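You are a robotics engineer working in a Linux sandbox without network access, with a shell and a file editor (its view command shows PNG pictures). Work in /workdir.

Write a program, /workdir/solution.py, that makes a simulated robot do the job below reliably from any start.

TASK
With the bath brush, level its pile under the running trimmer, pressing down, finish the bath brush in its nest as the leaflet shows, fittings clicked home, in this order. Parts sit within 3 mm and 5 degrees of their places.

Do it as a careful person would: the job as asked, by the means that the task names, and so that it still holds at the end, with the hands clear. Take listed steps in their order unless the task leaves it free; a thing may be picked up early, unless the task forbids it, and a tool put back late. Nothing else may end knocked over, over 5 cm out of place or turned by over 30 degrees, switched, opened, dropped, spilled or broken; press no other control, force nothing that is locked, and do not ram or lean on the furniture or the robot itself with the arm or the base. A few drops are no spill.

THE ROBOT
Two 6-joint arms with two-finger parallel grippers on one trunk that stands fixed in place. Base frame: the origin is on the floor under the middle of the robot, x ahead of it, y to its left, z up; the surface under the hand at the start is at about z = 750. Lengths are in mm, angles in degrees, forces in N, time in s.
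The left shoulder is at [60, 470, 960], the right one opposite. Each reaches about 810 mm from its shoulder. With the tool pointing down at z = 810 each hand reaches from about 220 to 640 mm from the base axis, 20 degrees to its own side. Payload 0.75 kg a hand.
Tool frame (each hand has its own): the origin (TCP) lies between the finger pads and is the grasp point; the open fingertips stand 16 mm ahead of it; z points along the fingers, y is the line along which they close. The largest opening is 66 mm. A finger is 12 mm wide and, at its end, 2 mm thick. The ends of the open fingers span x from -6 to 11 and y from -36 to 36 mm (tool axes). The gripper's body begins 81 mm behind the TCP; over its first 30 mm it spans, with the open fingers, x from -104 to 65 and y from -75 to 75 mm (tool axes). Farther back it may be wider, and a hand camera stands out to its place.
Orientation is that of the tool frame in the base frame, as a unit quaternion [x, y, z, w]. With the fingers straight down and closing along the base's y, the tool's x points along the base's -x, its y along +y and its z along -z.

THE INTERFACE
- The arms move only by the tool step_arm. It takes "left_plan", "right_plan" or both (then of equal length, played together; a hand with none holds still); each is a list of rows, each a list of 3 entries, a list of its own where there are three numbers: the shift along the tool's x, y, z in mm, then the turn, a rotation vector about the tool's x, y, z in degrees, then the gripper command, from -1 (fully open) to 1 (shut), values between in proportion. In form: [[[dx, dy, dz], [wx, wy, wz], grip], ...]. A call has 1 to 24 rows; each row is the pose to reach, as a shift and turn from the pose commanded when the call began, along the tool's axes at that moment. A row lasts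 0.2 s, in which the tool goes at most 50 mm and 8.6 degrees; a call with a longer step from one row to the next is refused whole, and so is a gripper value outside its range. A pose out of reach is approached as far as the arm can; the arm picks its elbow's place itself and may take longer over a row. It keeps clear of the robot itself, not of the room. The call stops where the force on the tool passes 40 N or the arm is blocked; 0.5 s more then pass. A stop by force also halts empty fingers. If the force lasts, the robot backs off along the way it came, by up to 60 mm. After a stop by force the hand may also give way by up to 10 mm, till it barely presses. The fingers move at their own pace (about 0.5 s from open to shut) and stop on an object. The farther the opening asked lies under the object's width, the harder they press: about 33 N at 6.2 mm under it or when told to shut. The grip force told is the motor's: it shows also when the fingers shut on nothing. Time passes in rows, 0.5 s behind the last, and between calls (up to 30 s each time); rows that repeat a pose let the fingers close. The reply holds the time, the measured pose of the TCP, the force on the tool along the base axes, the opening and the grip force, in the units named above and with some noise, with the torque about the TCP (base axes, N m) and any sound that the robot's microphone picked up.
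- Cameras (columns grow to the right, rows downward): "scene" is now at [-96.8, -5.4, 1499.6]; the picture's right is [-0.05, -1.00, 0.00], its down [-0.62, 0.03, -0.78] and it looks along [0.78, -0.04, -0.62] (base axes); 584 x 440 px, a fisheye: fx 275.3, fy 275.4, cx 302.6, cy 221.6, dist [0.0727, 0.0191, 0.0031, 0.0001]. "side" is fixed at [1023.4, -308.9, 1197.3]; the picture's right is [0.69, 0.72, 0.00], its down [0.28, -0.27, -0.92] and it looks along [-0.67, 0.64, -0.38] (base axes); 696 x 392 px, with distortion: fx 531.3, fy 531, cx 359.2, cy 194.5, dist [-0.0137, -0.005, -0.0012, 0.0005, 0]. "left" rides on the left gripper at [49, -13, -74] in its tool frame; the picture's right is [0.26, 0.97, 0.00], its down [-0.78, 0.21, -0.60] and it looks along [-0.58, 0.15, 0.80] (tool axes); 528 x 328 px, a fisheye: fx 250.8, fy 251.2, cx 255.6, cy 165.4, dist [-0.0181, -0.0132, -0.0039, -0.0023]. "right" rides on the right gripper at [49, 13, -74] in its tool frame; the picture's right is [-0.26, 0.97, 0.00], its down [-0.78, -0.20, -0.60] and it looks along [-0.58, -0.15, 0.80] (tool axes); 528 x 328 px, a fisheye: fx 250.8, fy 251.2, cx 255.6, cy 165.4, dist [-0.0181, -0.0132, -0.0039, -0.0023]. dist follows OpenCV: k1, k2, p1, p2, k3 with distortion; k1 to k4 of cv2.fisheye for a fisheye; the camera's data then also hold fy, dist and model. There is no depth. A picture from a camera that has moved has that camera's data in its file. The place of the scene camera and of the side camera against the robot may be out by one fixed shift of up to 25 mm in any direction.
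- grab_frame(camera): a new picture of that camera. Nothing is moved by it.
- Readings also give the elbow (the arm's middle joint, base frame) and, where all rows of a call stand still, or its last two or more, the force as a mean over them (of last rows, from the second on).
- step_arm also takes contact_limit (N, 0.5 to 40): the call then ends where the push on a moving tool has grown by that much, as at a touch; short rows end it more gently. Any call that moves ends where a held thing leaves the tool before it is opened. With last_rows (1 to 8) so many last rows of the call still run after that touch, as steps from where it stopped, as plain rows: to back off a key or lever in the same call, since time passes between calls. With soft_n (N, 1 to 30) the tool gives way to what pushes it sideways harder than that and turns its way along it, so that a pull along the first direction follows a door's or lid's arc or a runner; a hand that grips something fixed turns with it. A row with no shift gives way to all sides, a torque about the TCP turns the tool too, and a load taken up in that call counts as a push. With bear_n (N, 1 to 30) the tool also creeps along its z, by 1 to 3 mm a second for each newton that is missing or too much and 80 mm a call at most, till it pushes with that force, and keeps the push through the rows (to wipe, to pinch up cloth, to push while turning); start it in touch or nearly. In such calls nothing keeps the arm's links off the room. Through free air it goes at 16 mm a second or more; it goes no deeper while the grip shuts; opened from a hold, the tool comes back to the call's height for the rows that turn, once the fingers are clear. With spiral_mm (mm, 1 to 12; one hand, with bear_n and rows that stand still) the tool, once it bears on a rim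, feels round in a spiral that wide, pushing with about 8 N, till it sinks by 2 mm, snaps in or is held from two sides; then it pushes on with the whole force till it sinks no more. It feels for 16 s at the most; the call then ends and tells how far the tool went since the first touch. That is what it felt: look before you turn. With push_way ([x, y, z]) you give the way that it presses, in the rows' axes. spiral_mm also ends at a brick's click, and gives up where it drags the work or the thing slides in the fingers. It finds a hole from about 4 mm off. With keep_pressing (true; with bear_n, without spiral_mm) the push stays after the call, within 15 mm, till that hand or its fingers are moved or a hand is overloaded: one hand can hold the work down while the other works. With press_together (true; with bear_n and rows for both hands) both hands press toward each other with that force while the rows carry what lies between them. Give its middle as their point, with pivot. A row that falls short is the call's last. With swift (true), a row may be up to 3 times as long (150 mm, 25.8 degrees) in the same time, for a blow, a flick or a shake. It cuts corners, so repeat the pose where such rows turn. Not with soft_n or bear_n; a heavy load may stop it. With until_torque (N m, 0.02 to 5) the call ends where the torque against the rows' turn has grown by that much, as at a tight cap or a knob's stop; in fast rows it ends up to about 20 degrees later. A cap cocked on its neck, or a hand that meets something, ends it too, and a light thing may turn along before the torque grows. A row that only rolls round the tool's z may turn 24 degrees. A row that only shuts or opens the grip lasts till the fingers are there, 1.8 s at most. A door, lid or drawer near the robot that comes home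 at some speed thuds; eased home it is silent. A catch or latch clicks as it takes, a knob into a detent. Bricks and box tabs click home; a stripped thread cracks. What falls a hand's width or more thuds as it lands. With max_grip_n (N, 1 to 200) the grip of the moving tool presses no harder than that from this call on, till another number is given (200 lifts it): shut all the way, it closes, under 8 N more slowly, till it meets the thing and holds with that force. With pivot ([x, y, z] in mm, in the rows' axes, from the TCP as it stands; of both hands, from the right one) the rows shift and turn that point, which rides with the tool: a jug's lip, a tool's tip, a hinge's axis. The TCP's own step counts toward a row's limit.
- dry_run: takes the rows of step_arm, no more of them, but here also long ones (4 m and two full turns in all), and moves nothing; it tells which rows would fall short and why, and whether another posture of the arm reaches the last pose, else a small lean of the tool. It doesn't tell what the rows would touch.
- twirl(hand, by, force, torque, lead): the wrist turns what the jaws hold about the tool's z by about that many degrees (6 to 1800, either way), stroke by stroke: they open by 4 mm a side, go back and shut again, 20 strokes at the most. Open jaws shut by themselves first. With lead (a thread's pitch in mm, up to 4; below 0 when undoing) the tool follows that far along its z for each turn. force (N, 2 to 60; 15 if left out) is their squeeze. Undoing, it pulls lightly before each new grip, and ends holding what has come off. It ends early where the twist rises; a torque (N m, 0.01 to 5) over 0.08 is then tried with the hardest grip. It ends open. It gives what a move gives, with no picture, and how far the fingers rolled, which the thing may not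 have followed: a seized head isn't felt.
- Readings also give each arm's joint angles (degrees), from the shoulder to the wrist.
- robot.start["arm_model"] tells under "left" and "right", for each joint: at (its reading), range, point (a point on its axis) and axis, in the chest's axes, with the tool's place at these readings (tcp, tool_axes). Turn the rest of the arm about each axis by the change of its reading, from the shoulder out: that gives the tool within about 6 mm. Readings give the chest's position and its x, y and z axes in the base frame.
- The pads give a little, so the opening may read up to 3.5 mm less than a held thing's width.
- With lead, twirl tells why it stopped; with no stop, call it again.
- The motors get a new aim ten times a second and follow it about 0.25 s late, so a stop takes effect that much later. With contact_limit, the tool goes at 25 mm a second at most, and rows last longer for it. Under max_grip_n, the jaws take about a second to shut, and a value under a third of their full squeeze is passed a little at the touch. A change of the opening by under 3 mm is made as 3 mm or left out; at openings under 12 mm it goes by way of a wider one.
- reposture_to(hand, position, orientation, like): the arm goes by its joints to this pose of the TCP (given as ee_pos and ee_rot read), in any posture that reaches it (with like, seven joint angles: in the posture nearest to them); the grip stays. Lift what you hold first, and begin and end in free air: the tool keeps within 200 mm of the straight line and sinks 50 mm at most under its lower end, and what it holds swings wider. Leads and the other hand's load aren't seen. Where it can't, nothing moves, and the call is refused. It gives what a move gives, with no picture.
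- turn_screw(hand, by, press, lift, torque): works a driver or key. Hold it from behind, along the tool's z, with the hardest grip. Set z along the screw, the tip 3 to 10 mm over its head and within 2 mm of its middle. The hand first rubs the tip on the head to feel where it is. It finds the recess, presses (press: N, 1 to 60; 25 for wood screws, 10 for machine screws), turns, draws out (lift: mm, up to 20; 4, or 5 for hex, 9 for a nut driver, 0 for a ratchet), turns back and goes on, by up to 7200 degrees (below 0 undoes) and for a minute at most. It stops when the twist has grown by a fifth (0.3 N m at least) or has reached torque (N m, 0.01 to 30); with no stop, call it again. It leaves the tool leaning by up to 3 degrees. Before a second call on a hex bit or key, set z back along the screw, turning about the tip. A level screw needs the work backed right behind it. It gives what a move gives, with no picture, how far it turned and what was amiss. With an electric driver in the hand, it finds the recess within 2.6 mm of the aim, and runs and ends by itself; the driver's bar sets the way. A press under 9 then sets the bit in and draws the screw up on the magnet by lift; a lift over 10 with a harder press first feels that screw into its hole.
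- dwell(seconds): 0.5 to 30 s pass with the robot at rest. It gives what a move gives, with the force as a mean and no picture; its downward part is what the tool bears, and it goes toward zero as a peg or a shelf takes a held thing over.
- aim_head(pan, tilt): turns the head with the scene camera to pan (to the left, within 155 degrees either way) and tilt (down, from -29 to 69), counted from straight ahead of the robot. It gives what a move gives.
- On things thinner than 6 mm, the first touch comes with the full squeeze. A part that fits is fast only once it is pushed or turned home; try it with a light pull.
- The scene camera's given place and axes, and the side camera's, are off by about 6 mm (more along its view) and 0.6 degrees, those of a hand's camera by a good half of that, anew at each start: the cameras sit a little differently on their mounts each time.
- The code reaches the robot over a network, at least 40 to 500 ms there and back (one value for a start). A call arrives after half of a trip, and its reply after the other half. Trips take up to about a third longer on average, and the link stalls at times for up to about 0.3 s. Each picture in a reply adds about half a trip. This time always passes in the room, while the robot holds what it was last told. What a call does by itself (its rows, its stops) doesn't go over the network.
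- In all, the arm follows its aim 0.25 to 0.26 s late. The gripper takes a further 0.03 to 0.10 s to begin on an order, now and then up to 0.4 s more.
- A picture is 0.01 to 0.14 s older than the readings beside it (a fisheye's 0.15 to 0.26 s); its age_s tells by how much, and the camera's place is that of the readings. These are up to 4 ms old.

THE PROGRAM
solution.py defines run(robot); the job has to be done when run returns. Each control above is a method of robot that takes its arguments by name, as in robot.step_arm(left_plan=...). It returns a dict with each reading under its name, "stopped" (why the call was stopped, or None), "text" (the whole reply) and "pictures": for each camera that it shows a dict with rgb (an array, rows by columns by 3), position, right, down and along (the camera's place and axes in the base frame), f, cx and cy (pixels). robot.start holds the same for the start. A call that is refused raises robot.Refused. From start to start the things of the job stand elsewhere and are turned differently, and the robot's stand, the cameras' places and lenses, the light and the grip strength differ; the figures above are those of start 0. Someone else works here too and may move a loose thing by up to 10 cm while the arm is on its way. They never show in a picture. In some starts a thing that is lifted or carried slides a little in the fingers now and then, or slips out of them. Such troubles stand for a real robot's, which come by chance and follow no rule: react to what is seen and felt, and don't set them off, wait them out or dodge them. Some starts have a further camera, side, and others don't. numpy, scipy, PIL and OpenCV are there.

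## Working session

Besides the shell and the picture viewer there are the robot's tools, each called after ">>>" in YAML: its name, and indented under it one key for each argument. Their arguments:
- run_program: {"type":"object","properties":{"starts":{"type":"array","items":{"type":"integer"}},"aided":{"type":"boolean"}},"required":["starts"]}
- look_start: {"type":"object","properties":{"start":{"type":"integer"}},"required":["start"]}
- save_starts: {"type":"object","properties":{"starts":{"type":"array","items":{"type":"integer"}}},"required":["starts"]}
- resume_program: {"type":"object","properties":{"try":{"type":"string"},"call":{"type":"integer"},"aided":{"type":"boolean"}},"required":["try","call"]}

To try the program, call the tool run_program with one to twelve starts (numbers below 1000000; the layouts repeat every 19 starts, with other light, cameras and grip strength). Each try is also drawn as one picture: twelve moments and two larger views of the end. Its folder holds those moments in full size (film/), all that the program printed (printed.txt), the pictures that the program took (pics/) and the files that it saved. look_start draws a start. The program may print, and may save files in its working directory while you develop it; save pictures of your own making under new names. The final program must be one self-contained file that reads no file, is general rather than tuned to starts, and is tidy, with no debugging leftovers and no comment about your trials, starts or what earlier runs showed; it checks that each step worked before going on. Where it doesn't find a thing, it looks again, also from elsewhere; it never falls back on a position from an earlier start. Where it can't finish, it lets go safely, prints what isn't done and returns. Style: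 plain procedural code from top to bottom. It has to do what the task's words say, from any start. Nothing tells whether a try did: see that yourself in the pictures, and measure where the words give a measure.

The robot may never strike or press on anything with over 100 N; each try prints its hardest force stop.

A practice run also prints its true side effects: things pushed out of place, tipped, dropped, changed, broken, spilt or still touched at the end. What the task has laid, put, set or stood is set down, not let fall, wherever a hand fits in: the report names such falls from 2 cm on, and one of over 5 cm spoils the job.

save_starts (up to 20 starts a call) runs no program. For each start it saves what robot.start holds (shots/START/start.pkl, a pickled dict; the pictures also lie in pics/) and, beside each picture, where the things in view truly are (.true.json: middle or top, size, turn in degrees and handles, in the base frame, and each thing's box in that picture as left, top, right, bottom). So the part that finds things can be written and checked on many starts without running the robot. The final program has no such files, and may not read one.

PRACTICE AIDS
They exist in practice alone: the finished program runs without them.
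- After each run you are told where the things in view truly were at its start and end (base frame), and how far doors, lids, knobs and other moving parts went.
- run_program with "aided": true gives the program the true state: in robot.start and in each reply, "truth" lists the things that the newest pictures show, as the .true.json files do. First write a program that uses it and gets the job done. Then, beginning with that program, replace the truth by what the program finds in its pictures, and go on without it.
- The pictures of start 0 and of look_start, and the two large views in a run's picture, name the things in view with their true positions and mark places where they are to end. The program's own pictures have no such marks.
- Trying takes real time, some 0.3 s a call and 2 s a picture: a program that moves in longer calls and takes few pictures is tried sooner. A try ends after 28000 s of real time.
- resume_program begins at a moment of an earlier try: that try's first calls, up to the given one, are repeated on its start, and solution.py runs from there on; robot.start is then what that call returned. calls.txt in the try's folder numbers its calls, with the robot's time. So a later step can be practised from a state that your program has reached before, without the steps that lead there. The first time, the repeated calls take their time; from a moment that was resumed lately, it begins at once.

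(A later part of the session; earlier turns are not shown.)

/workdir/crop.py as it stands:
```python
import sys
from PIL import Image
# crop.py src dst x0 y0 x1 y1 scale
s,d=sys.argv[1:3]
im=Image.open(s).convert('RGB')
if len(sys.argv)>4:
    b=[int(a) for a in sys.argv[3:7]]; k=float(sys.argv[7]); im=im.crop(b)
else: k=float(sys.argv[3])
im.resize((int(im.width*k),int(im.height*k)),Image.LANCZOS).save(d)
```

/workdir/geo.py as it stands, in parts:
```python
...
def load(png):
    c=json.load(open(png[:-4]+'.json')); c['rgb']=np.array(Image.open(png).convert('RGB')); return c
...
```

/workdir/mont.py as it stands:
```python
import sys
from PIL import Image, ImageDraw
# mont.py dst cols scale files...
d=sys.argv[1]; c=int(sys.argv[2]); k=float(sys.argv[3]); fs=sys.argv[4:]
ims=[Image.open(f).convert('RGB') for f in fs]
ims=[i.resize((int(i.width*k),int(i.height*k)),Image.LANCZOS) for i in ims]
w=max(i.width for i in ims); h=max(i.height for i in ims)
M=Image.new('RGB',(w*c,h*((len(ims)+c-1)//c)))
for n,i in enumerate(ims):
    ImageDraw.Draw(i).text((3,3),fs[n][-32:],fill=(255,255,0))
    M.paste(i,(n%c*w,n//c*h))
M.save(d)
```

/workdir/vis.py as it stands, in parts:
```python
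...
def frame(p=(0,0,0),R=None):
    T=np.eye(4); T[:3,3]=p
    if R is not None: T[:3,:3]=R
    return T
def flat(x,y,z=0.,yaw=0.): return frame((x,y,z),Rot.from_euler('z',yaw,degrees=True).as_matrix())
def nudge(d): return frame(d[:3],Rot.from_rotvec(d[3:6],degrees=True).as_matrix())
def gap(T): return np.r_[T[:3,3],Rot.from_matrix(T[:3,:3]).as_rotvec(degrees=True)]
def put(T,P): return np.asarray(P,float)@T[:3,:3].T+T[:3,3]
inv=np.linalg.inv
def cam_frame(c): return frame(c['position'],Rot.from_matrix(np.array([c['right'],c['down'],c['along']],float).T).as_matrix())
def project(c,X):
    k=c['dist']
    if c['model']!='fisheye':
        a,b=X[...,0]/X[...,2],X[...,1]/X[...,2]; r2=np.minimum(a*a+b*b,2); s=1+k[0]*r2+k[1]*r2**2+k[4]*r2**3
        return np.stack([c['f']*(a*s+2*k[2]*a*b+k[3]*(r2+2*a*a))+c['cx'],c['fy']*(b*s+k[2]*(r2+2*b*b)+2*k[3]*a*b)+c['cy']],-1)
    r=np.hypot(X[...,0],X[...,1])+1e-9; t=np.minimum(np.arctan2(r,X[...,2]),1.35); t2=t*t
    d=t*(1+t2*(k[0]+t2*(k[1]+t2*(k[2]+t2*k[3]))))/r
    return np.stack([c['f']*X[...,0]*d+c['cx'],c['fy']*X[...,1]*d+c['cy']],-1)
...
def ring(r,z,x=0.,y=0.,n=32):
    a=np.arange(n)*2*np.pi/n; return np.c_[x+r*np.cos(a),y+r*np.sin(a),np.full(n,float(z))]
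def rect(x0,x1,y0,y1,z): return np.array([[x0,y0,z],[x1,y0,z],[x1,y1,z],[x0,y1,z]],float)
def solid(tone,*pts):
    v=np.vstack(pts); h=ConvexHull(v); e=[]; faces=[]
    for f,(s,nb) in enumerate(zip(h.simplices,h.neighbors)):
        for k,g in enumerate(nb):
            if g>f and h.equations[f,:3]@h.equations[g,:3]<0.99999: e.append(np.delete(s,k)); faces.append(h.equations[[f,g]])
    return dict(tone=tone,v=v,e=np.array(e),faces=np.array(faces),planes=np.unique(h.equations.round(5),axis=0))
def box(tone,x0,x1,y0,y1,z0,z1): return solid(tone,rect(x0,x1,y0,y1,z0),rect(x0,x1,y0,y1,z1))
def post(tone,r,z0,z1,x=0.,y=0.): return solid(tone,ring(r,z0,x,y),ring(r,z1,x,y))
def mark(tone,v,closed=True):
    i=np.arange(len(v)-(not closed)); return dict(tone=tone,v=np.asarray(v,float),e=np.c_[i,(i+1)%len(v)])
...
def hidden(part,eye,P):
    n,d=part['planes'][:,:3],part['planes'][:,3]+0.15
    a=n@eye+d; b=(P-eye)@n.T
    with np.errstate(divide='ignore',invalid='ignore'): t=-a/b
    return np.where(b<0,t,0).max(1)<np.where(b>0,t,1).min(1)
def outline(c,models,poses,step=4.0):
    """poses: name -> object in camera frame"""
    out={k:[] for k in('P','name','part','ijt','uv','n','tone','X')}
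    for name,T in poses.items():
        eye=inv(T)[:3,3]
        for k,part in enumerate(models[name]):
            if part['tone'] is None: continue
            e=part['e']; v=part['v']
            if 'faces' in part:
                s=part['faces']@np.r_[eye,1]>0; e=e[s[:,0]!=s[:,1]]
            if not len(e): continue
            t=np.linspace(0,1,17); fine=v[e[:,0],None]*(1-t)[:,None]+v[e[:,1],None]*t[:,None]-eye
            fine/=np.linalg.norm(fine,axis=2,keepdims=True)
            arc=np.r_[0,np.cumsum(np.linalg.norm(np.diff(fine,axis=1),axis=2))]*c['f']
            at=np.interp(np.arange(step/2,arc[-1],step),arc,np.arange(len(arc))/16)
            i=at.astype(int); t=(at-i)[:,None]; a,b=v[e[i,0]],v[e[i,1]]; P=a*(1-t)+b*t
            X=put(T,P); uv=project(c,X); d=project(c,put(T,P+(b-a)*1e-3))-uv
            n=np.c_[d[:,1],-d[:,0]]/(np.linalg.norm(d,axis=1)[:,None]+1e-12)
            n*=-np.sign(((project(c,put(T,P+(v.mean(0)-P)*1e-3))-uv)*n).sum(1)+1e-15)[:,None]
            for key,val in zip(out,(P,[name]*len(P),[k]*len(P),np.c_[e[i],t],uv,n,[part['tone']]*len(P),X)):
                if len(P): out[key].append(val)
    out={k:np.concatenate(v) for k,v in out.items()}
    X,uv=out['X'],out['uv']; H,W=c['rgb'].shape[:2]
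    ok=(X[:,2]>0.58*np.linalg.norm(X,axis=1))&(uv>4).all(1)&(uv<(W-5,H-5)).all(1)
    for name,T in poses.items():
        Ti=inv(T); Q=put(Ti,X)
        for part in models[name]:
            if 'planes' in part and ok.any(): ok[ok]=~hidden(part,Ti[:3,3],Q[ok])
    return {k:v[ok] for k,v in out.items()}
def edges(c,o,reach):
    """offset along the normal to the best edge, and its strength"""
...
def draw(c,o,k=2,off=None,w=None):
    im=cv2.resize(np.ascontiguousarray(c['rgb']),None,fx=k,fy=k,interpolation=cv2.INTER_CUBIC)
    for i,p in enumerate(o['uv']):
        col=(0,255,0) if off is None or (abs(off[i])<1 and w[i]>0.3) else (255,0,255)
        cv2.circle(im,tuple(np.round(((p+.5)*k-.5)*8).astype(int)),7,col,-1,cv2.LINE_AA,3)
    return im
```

View /workdir/v/a.png

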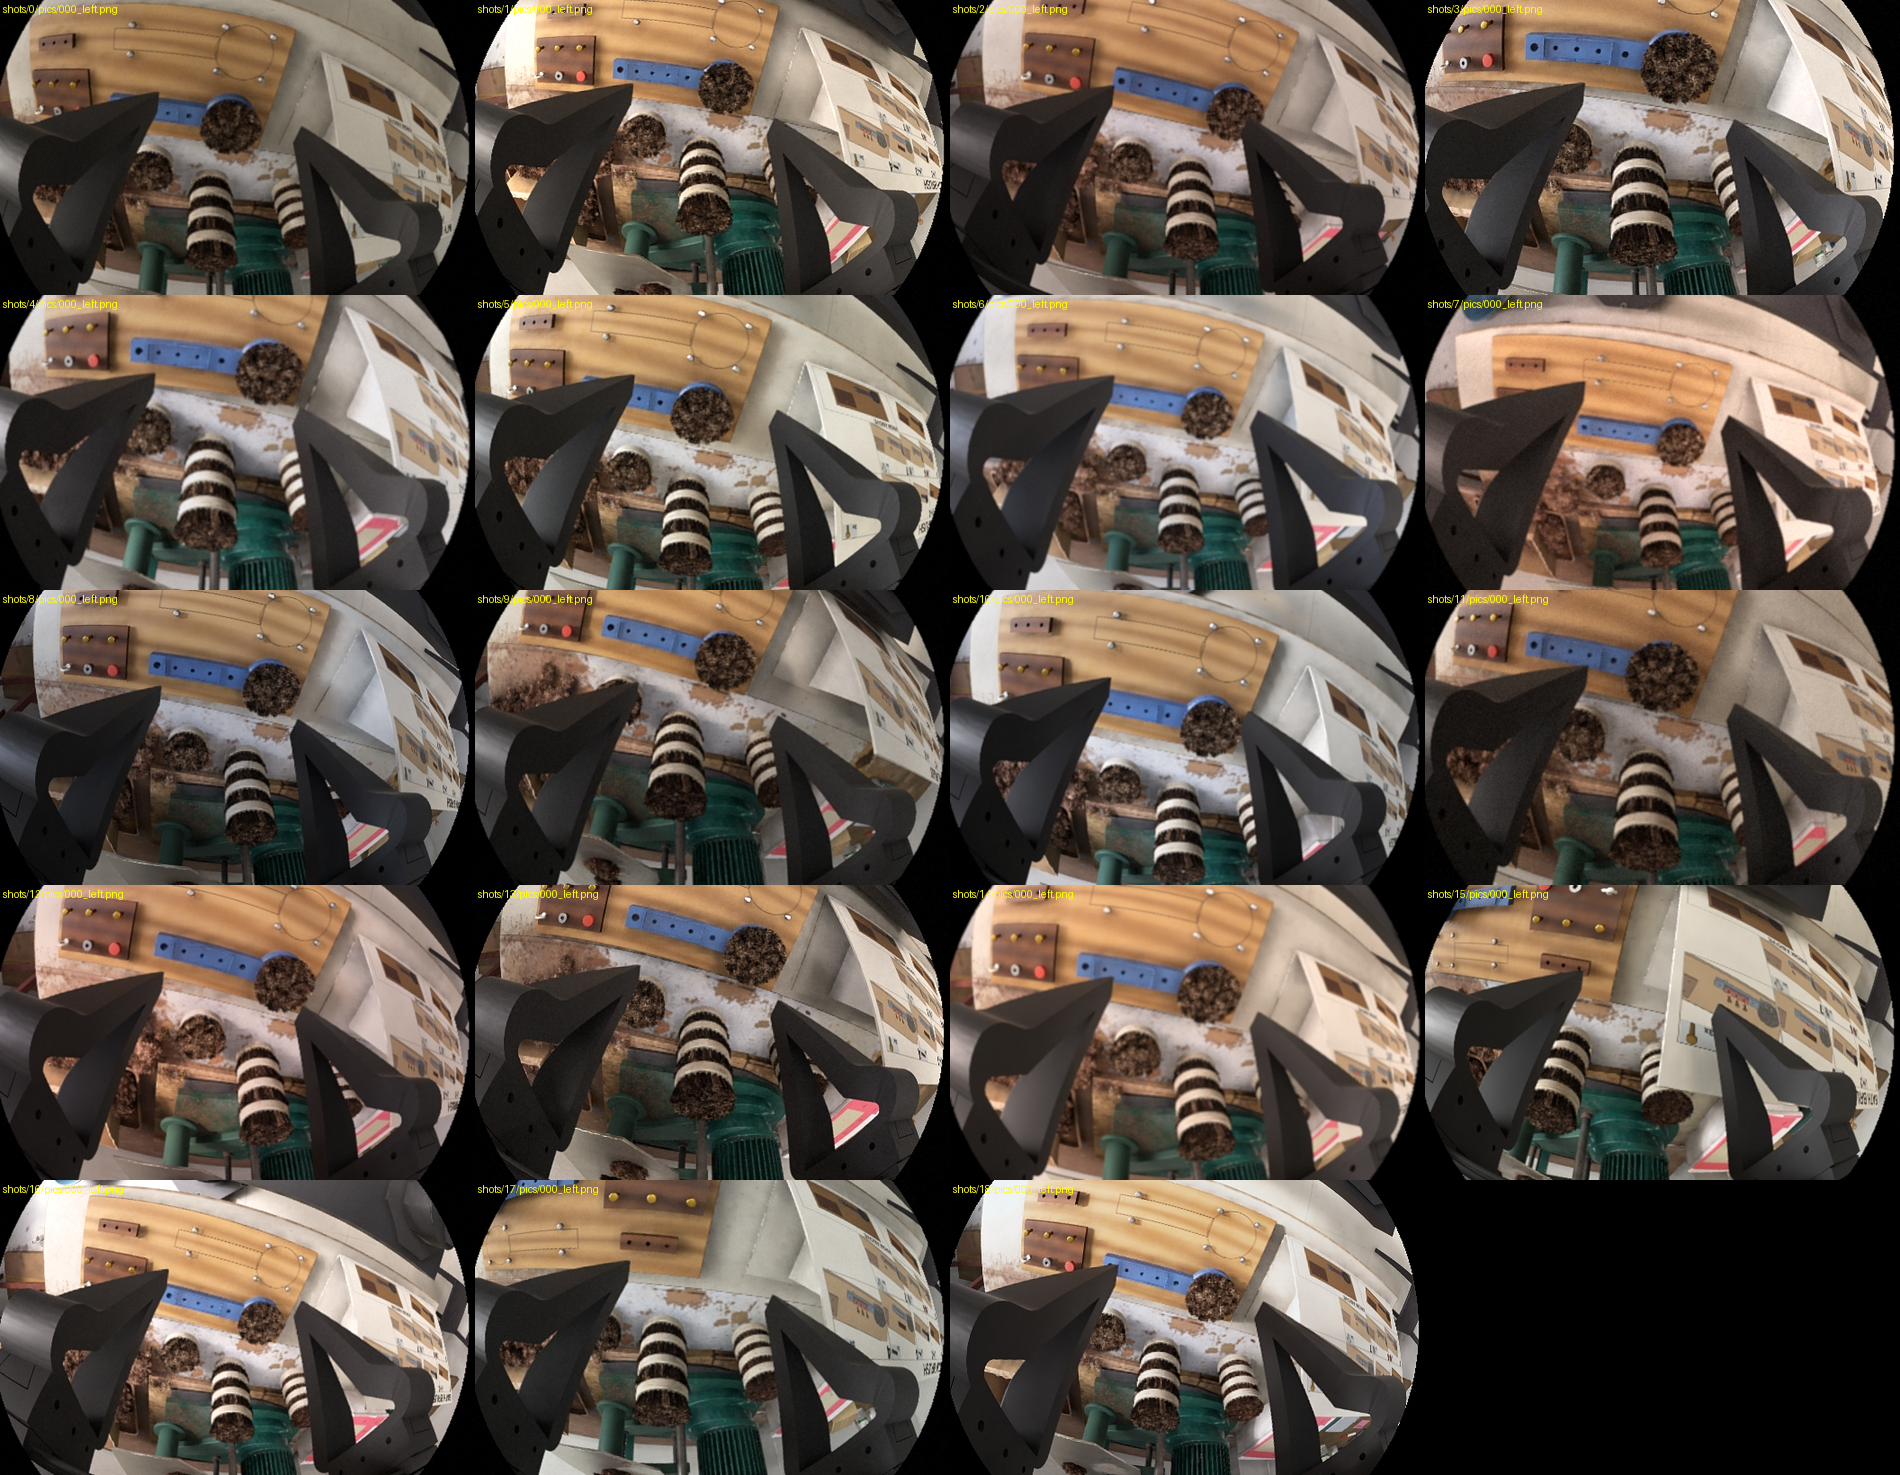

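```bash
cd /workdir; cat > t1.py <<'E'
from vis import *
import pickle, geo
np.set_printoptions(precision=2,suppress=True,linewidth=200)
r=pickle.load(open(f'shots/9/start.pkl','rb')); h='left'
c=r['pictures'][h]; T=frame(r[h+'_ee_pos'],Rot.from_quat(r[h+'_ee_rot']).as_matrix()); M=inv(T)@cam_frame(c)
def cam(s,w):
    d=dict(c); d['position']=M[:3,3]-[0,s*w/2,0]; d['right'],d['down'],d['along']=M[:3,:3].T; return d
def t(n,s,*o): print(n,geo.tri([(cam(s,w),np.array(uv)) for w,uv in zip((66,23,0),o) if uv]))
t('A tip',-1,(180.5,102.5),(233,113.3),(261.5,120.3))
t('B tip',1,(335,140),(289.3,127.3),(262,120.5))
t('B tip-',1,(327.5,156),(282.5,145))
t('B apex',1,(345.5,177),(295,166))
t('A apex',-1,(160,139),(215,157))
t('B conc',1,(415,219),(354,208),(305,202))
t('B hole',1,(435.3,307.7),(372.5,321.3))
t('B base corner',1,(452.5,283),(392.3,292.5),(337,294))
t('B base outer',1,(480,274),(451,278),(413.5,290))
t('A base corner',-1,(36,231),(154,275),(251,284))
t('A base outer',-1,None,(47,237),(113,263))
t('A hollow low',-1,(98.5,299),(171.5,320))
t('B bulge',1,(463,255),(406,255),(347,255))
t('B bulge',1,(448,225),(388,217),(330,207))
def ony(s,w,uv,y):
    d=cam(s,w); v=geo.ray(d,uv)[0]; return d['position']+v*(y-d['position'][1])/v[1]
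for uv in [(347,327),(340,220),(415,219),(435,221),(450,226),(461,240),(463,260),(452.5,283),(463,322)]: print(uv,ony(1,66,uv,1),ony(1,66,uv,3))
for uv in [(179.5,118.5),(110,295),(100,312)]: print(uv,ony(-1,66,uv,-1),ony(-1,66,uv,-3))
E
python t1.py
```

```text
A tip (array([ 5.59,  1.12, 14.67]), [0.1, 0.3, 0.2])
B tip (array([ 5.02,  1.56, 15.44]), [0.3, 0.2, 0.2])
B tip- (array([-3.5 ,  1.43, 14.9 ]), [0.0, 0.0])
B apex (array([-0.55,  3.61, -2.91]), [0.1, 0.2])
A apex (array([-4.05, -1.93, -1.07]), [3.1, 3.1])
B conc (array([ 16.04,   6.51, -39.32]), [0.6, 1.8, 1.2])
B hole (array([  9.55,   9.04, -63.33]), [0.1, 0.1])
B base corner (array([ 17.39,   8.14, -60.72]), [0.8, 0.6, 1.4])
B base outer (array([ 18.31,  25.47, -60.72]), [2.2, 5.8, 3.5])
A base corner (array([ 17.82,  -5.68, -60.66]), [3.3, 6.0, 6.3])
A base outer (array([ 18.6 , -23.4 , -61.44]), [0.1, 0.1])
A hollow low (array([-20.73,  -5.84, -56.06]), [0.3, 0.3])
B bulge (array([ 23.57,   7.09, -57.27]), [1.1, 2.4, 1.2])
B bulge (array([ 24.14,   5.98, -48.97]), [0.9, 2.4, 1.6])
(347, 327) [-18.43   1.   -55.67] [-21.28   3.   -54.84]
(340, 220) [ -8.8    1.   -18.36] [-11.23   3.   -15.92]
(415, 219) [ 19.24   1.   -43.04] [ 18.01   3.   -41.66]
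(435, 221) [ 23.83   1.   -47.96] [ 22.79   3.   -46.79]
(450, 226) [ 26.51   1.   -51.93] [ 25.6    3.   -50.93]
(461, 240) [ 27.26   1.   -56.41] [ 26.37   3.   -55.61]
(463, 260) [ 25.68   1.   -60.23] [ 24.73   3.   -59.59]
(452.5, 283) [ 21.32   1.   -62.72] [ 20.19   3.   -62.2 ]
(463, 322) [ 21.     1.   -72.28] [ 19.85   3.   -72.16]
(179.5, 118.5) [-8.26 -1.   26.79] [-13.47  -3.    36.26]
(110, 295) [-15.37  -1.   -55.32] [-21.24  -3.   -53.49]
(100, 312) [-11.6   -1.   -61.91] [-17.13  -3.   -60.69]
```

```bash
cd /workdir; P=runs/004_start9/pics; python crop.py $P/062_right.png v/1.png 200 10 420 170 4;  python crop.py $P/059_right.png v/2.png 230 150 395 270 5.33; python crop.py $P/040_left.png v/3.png 160 130 325 250 5.33; python crop.py $P/055_right.png v/4.png 220 10 440 170 4; python crop.py $P/073_right.png v/5.png 220 0 440 160 4; python crop.py $P/033_left.png v/6.png 150 50 370 210 4; python mont.py v/a.png 2 1 v/{1,2,3,4,5,6}.png; ls runs/003_start0/pics/*.png | tr '\n' ' '; python - <<'E'
import json
for t in json.load(open('/workdir/shots/9/pics/000_scene.true.json'))[:16]:
    if 'wad' not in t['name']: print(t)
E
```

```text
runs/003_start0/pics/000_left.png runs/003_start0/pics/000_right.png runs/003_start0/pics/000_scene.png runs/003_start0/pics/000_side.png runs/003_start0/pics/004_left.png runs/003_start0/pics/007_left.png runs/003_start0/pics/009_left.png runs/003_start0/pics/011_left.png runs/003_start0/pics/013_left.png runs/003_start0/pics/016_left.png runs/003_start0/pics/021_left.png runs/003_start0/pics/023_left.png runs/003_start0/pics/025_left.png runs/003_start0/pics/027_left.png runs/003_start0/pics/029_side.png runs/003_start0/pics/030_scene.png Traceback (most recent call last):
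  File "<stdin>", line 2, in <module>
KeyError: slice(None, 16, None)
```

View /workdir/v/a.png

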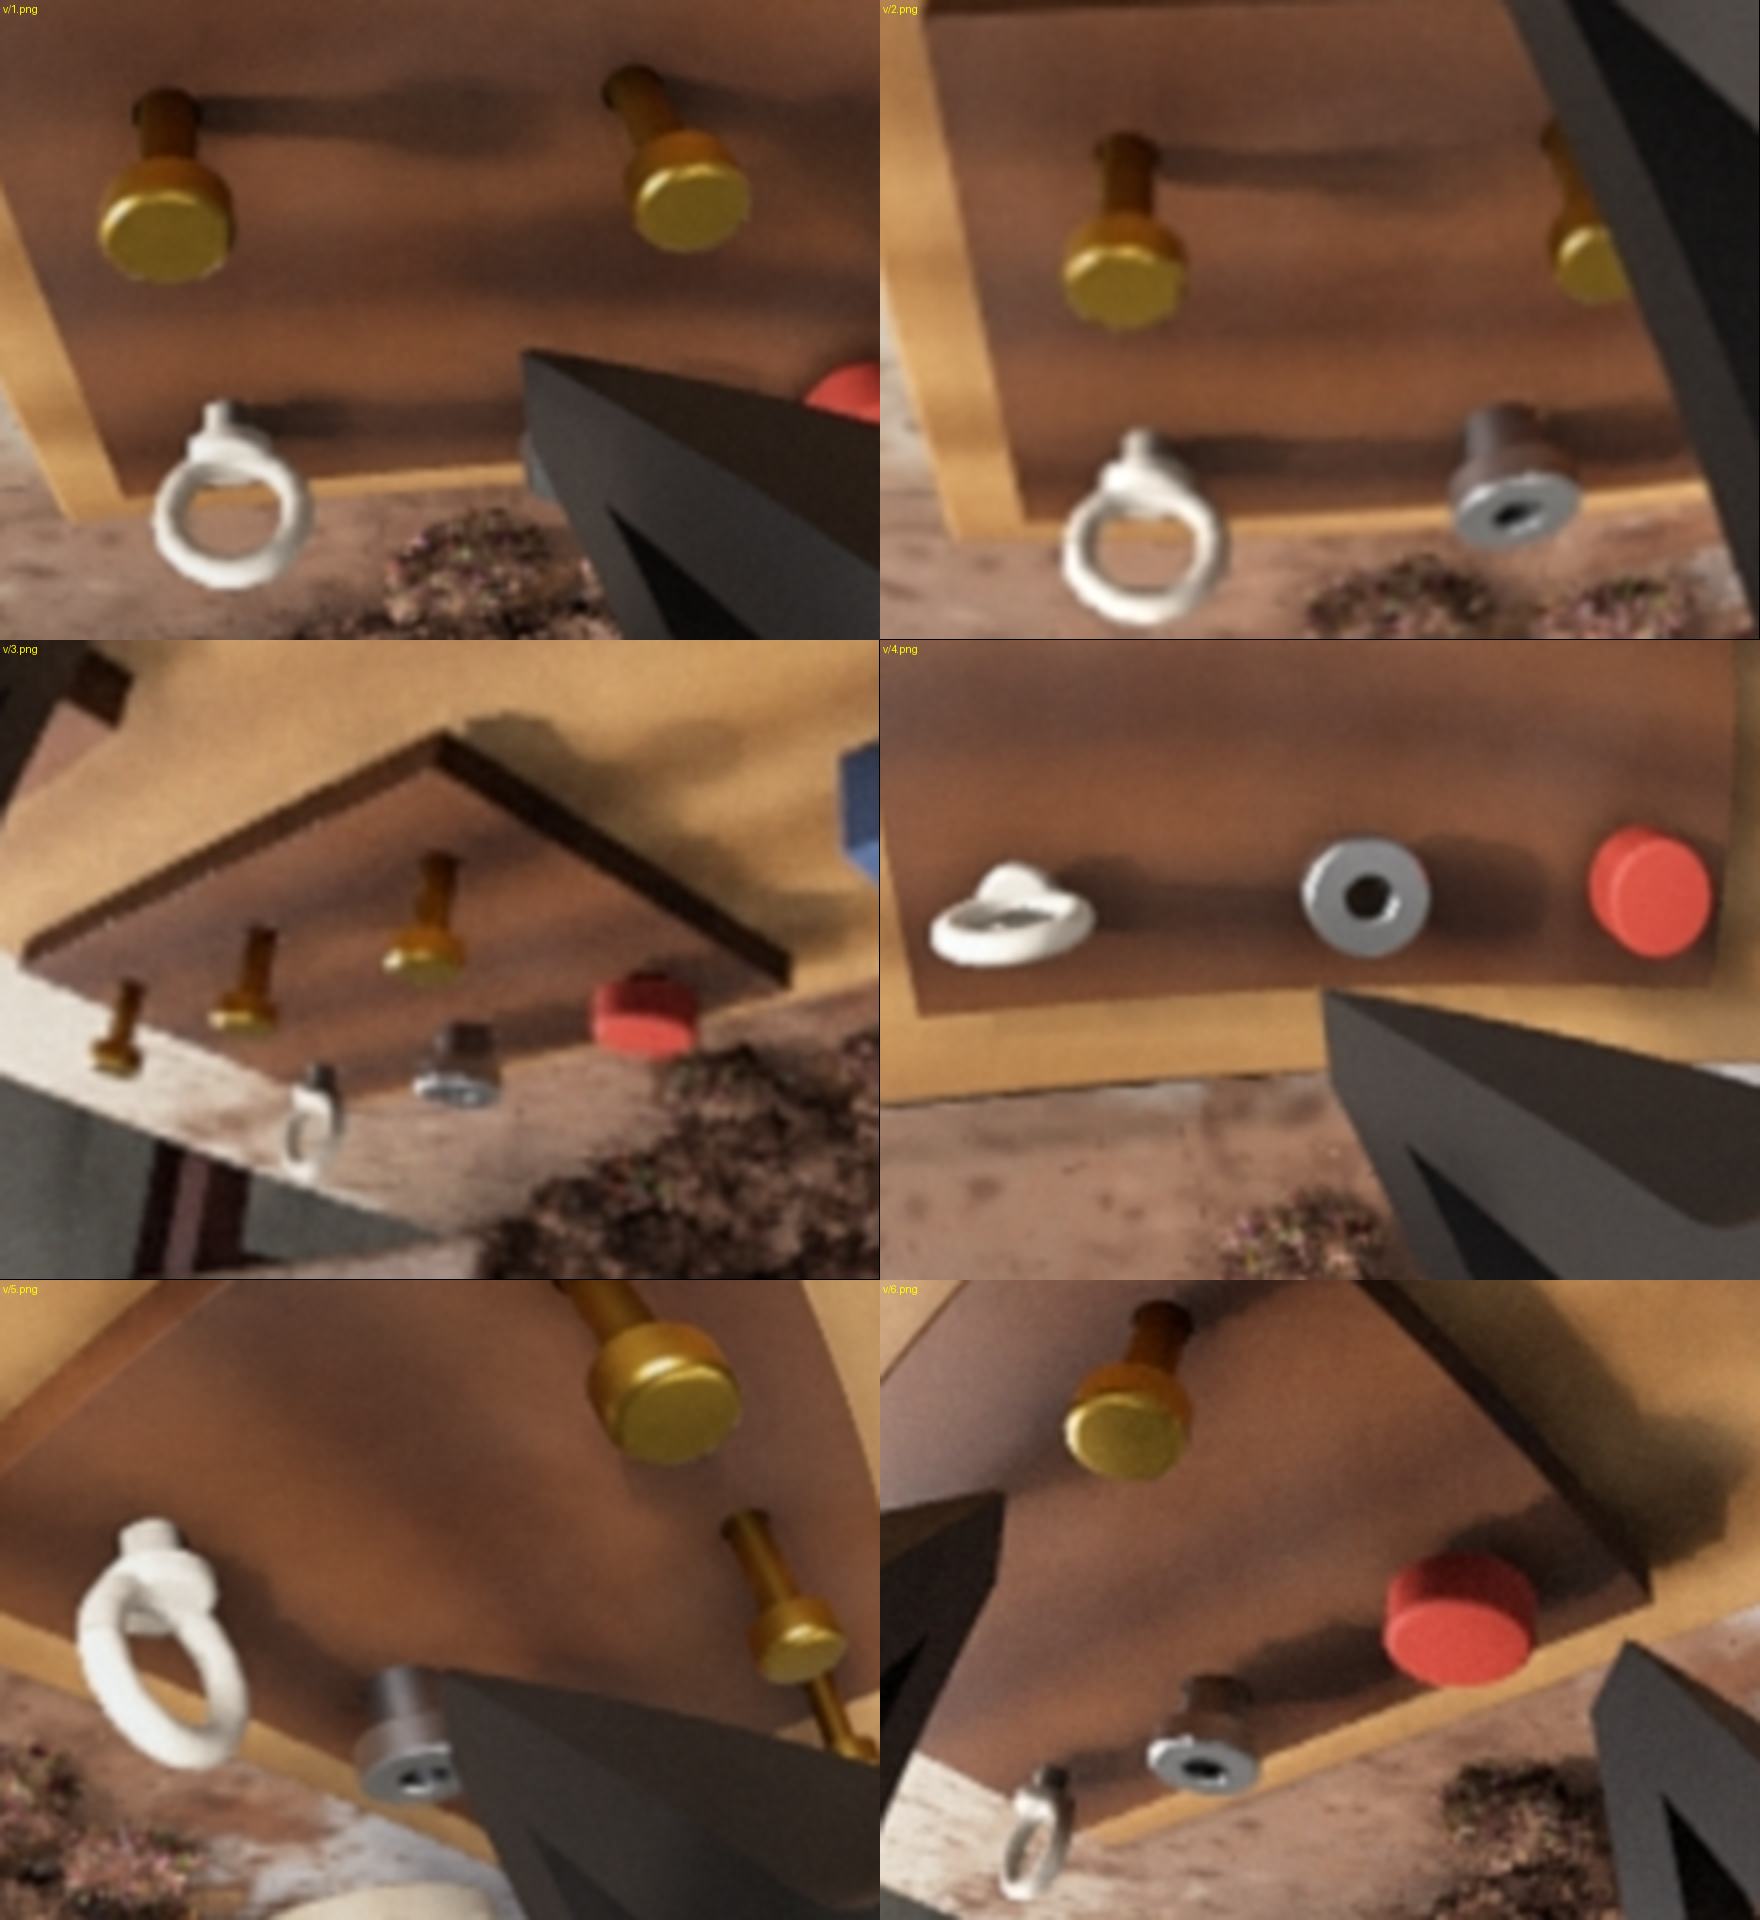

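```bash
cd /workdir; cat > bundle.py <<'E'
import vis, pickle, json, geo, sys, os
from vis import *
from PIL import Image
np.set_printoptions(precision=2,suppress=True,linewidth=200)
def fast(build,p):
    keep=vis.solid; vis.solid=lambda tone,*pts: dict(v=np.vstack(pts))
    try: return build(p)
    finally: vis.solid=keep
def skewJ(X):
    J=np.zeros((len(X),3,6)); J[:,:,:3]=np.eye(3)
    for k in range(3): J[:,:,3+k]=np.cross(np.eye(3)[k],X)*np.pi/180
    return J
def bundle(build,p,sd,views,mounts,reaches,free=True,sdrift=(6,6,6,3,3,3),smount=(2,2,2,.3,.3,.3)):
    """view: c, H (tool in world), D (drift), key (mount), things {name:(model,parent,T)}; mounts: key->[M0,delta]"""
    names=[k for k in p if sd.get(k,sd['*'])>0] if free else []; keys=list(mounts); n0=len(names); n1=n0+6*len(keys); N=n1+6*len(views)
    for reach in reaches:
        mod=build(p); dm=[fast(build,{**p,k:p[k]+.01}) for k in names]
        pr=np.r_[[sd.get(k,sd['*']) for k in names],list(smount)*len(keys),list(sdrift)*len(views)]
        x=np.r_[np.zeros(n0),np.concatenate([gap(mounts[k][1]) for k in keys]),np.concatenate([gap(v['D']) for v in views])]
        A=np.diag(1/pr**2); b=-x/pr**2; tot=[]
        for i,v in enumerate(views):
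            c=v['c']; M0,dM=mounts[v['key']]; Tt=dM@inv(M0); Tw=Tt@v['D']@inv(v['H'])
            poses={k:(Tt if par=='tool' else Tw)@T for k,(m,par,T) in v['things'].items()}
            o=outline(c,{k:mod[t[0]] for k,t in v['things'].items()},poses); off,w=edges(c,o,reach); v['o']=o,off,w
            X=o['X']; g=np.stack([((project(c,X+e*.01)-o['uv'])*o['n']).sum(1)*100 for e in np.eye(3)],1)
            J=np.zeros((len(X),n0+12)); J[:,n0:n0+6]=np.einsum('ni,nij->nj',g,skewJ(X))
            isw=np.array([v['things'][k][1]!='tool' for k in o['name']])
            J[:,n0+6:]=np.einsum('ni,nij->nj',g@Tt[:3,:3],skewJ(put(inv(Tt),X)))*isw[:,None]
            if n0:
              for nm,pt in set(zip(o['name'],o['part'])):
                m=(o['name']==nm)&(o['part']==pt); mn=v['things'][nm][0]; a,bb,t=o['ijt'][m].T
                dv=np.array([d[mn][pt]['v']-mod[mn][pt]['v'] for d in dm])*100
                dP=dv[:,a.astype(int)]*(1-t)[:,None]+dv[:,bb.astype(int)]*t[:,None]
                J[m,:n0]=np.einsum('ni,kni->nk',g[m]@poses[nm][:3,:3],dP)
            W=w/(1+(off/(0.3*reach))**2)/max(1,reach/3)**2; k=n0+6*keys.index(v['key'])
            ix=np.r_[np.arange(n0),k+np.arange(6),n1+6*i+np.arange(6)]
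            A[np.ix_(ix,ix)]+=J.T@(J*W[:,None]); b[ix]+=J.T@(W*off); tot.append(((abs(off)<1)*w).sum()/len(w))
        d=np.linalg.solve(A,b)
        for j,k in enumerate(names): p[k]+=d[j]
        for j,k in enumerate(keys): mounts[k][1]=nudge(d[n0+6*j:])@mounts[k][1]
        for i,v in enumerate(views): v['D']=nudge(d[n1+6*i:])@v['D']; v['score']=tot[i]
        print(reach,np.mean(tot).round(3),end='; ',flush=True)
    s=np.sqrt(np.diag(np.linalg.inv(A)))
    print(); print(' '.join(f'{k}={p[k]:.2f}({s[j]:.2f})' for j,k in enumerate(names)))
def sheet(views,dst,cols=2,k=1.8):
    ims=[]
    for v in views:
        im=draw(v['c'],v['o'][0],2,*v['o'][1:]); cv2.putText(im,v.get('tag',''),(5,20),0,.6,(255,255,0),1); ims.append(cv2.resize(im,(int(528*k),int(328*k)),interpolation=cv2.INTER_AREA))
    while len(ims)%cols: ims.append(ims[0]*0)
    Image.fromarray(np.vstack([np.hstack(ims[i:i+cols]) for i in range(0,len(ims),cols)])).save(dst)
def truth(s):
    out={}
    for cam in('scene','left','right'):
        for t in json.load(open(f'shots/{s}/pics/000_{cam}.true.json'))['things']: out.setdefault(t['name'],t)
    return out
def start(s): return pickle.load(open(f'shots/{s}/start.pkl','rb'))
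def mount(r,h): return inv(frame(r[h+'_ee_pos'],Rot.from_quat(r[h+'_ee_rot']).as_matrix()))@cam_frame(r['pictures'][h])
E
cat > b1.py <<'E'
from bundle import *
import vis as V
P0=dict(fx1=5.3,fx0=-3.5,fz=15.,fy=0.,ft=1.,fbx=16.,fbo=20.,fbi=5.,fcx=-26.,fci=6.5,
 bx=230.,by=110.,tx0=75.,tx1=215.,ty0=-5.,ty1=90.,tz=7.,nx=-165.,ny=-55.,nr=42.,nw=17.,ne=196.,nz=.2,pa=35.,pb=35.,pr=4.,pz=8.,pc=170.,pd=25.,
 Bx=-164.5,By=53.,Bw=0.,hw=17.,hz=18.,he=196.,hr=42.,hh=16.,h0=64.,h1=104.,h2=130.,h3=156.,h4=186.,r0=4.,r1=3.3,r4=5.5,hp=14.,
 Gx=145.,Gy=-55.,gl=42.,gw=12.,gz=11.,gs=26.,gr=3.4,g0=0.,
 rr=6.,rz=28.,ru=22.,rs=3.,qr=10.,qz=20.,qu=11.,er=9.,ez=23.,eu=16.,es=5.,eb=3.3,lr=9.5,lt=2.,lz=24.5,lc=6.,lu=12.,ll=15.,ls=3.,X0=145.,Y0=15.)
def build(p):
    globals().update(p)
    def finger(s):
        m=np.array([1,s,1]); a=np.arange(12)*np.pi/6; bul=np.c_[17+8.2*np.cos(a),np.zeros(12),-55+9.5*np.sin(a)]
        return [V.solid('dark',m*np.array([[fx1,fy,fz],[fx0,fy,fz],[fx1,ft,fz],[fx0,ft,fz],[fbx,fbi,-39],[fbx,fbo,-39],[fcx,fci,-56],[fcx,20,-56]])),
                V.solid(None,m*(bul+[0,5,0]),m*(bul+[0,26,0]),m*np.array([[16,4,-35],[16,20,-35],[-8,4,-40],[-28,5,-54],[-28,26,-54]])),V.box(None,-19,19.5,5*s,26*s,-85,-55)]
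    a=np.arange(32)*np.pi/16
    torus=[np.c_[(lr+lt*np.cos(b))*np.cos(a),np.full(32,lt*np.sin(b)),lz+(lr+lt*np.cos(b))*np.sin(a)] for b in np.linspace(-np.pi/2,np.pi/2,7)]
    return dict(fa=finger(-1),fb=finger(1),
     board=[V.box('wood',-bx,bx,-by,by,-16,0),V.box('dark',tx0,tx1,ty0,ty1,0,tz),V.mark('line',ring(nr,nz,nx,ny,64)),V.mark('line',rect(nx+38,nx+ne,ny-nw,ny+nw,nz),False)]+
       [V.post('grey',pr,0,pz,nx+x,ny+s*y) for x,y in((-pa,pb),(pa,pb),(pc,pd)) for s in(-1,1)],
     brush=[dict(q,v=put(flat(Bx-B0[0],By-B0[1],0,Bw-B0[2]),q['v'])) for q in [V.box('blue',38,he,-hw,hw,0,hz),V.post('blue',hr,0,hh),V.solid(None,ring(38,16),ring(46,46))]+[V.mark('dark',ring(r,z,x)) for x,r,z in((h0,r0,hz),(h4,r4,hz))]+[dict(V.mark('dark',ring(r1,hp,x)),sunk=1) for x in(h1,h2,h3)]],
     grip=[V.box('dark',Gx-145-gl,Gx-145+gl,Gy+55-gw,Gy+55+gw,0,gz)]+[V.mark('dark',ring(gr,gz,Gx-145+g0+x,Gy+55)) for x in(-gs,0,gs)],
     rivet=[V.post('brass',rr,ru,rz),V.post('dark',rs,0,ru)],pad=[V.post('red',qr,qu,qz)],
     eyelet=[V.post('grey',er,eu,ez),V.post('grey',es,0,eu),V.mark('dark',ring(eb,ez))],
     loop=[V.solid('light',*torus),V.post('light',lc,lu,ll),V.post('light',ls,0,lu)])
def things(s,w):
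    t=truth(s)['work board']; B=flat(*t['centre'][:2],766,t['yaw'])
    d=dict(fa=('fa','tool',flat(0,-w/2)),fb=('fb','tool',flat(0,w/2)),board=('board','w',B),brush=('brush','w',B@flat(B0[0],B0[1],0,B0[2])),grip=('grip','w',B@flat(145,-55)))
    for i,x in enumerate((95,145,195)): d[f'r{i}']=('rivet','w',B@flat(x,15)); k=('pad','eyelet','loop')[i]; d[k]=(k,'w',B@flat(x,70))
    return d
B0=(-164.5,53,0)
if __name__=='__main__':
    p=dict(P0); r=start(9); mounts={(9,h):[mount(r,h),np.eye(4)] for h in('left','right')}; views=[]
    for f in sorted(os.listdir('runs/004_start9/pics')):
        h=f[4:-4]
        if f.endswith('png') and h in('left','right'):
            c=geo.load('runs/004_start9/pics/'+f); w={'043':0,'047':23,'087':0,'090':23}.get(f[:3],66)
            views.append(dict(c=c,tag=f,key=(9,h),H=cam_frame(c)@inv(mounts[9,h][0]),D=np.eye(4),things=things(9,w)))
    sd={'*':3.,'Bx':0,'By':0,'Bw':0}
    bundle(build,p,sd,views,mounts,[20,20,14,14,10,10,8],False)
    pickle.dump((p,views,mounts),open('/tmp/b1.pkl','wb'))
    sheet([views[i] for i in(2,4,6,10,13,15,17,18)],'v/a.png')
E
python - <<'E'
s=open('/workdir/vis.py').read()
s=s.replace("""            if 'planes' in part and ok.any(): ok[ok]=~hidden(part,Ti[:3,3],Q[ok])""","""            m=ok&~(sunk&(out['name']==name)) if part['tone'] else ok.copy()
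            if 'planes' in part and m.any(): ok[m]=~hidden(part,Ti[:3,3],Q[m])""")
s=s.replace("""    X,uv=out['X']""","""    sunk=np.array(['sunk' in models[a][b] for a,b in zip(out['name'],out['part'])])
    X,uv=out['X']""")
open('/workdir/vis.py','w').write(s)
E
time python b1.py
```

```text
20 0.07; 20 0.249; 14 0.371; 14 0.461; 10 0.515; 10 0.542; 8 0.555; 

real	0m6.762s
user	0m6.678s
sys	0m0.324s
```

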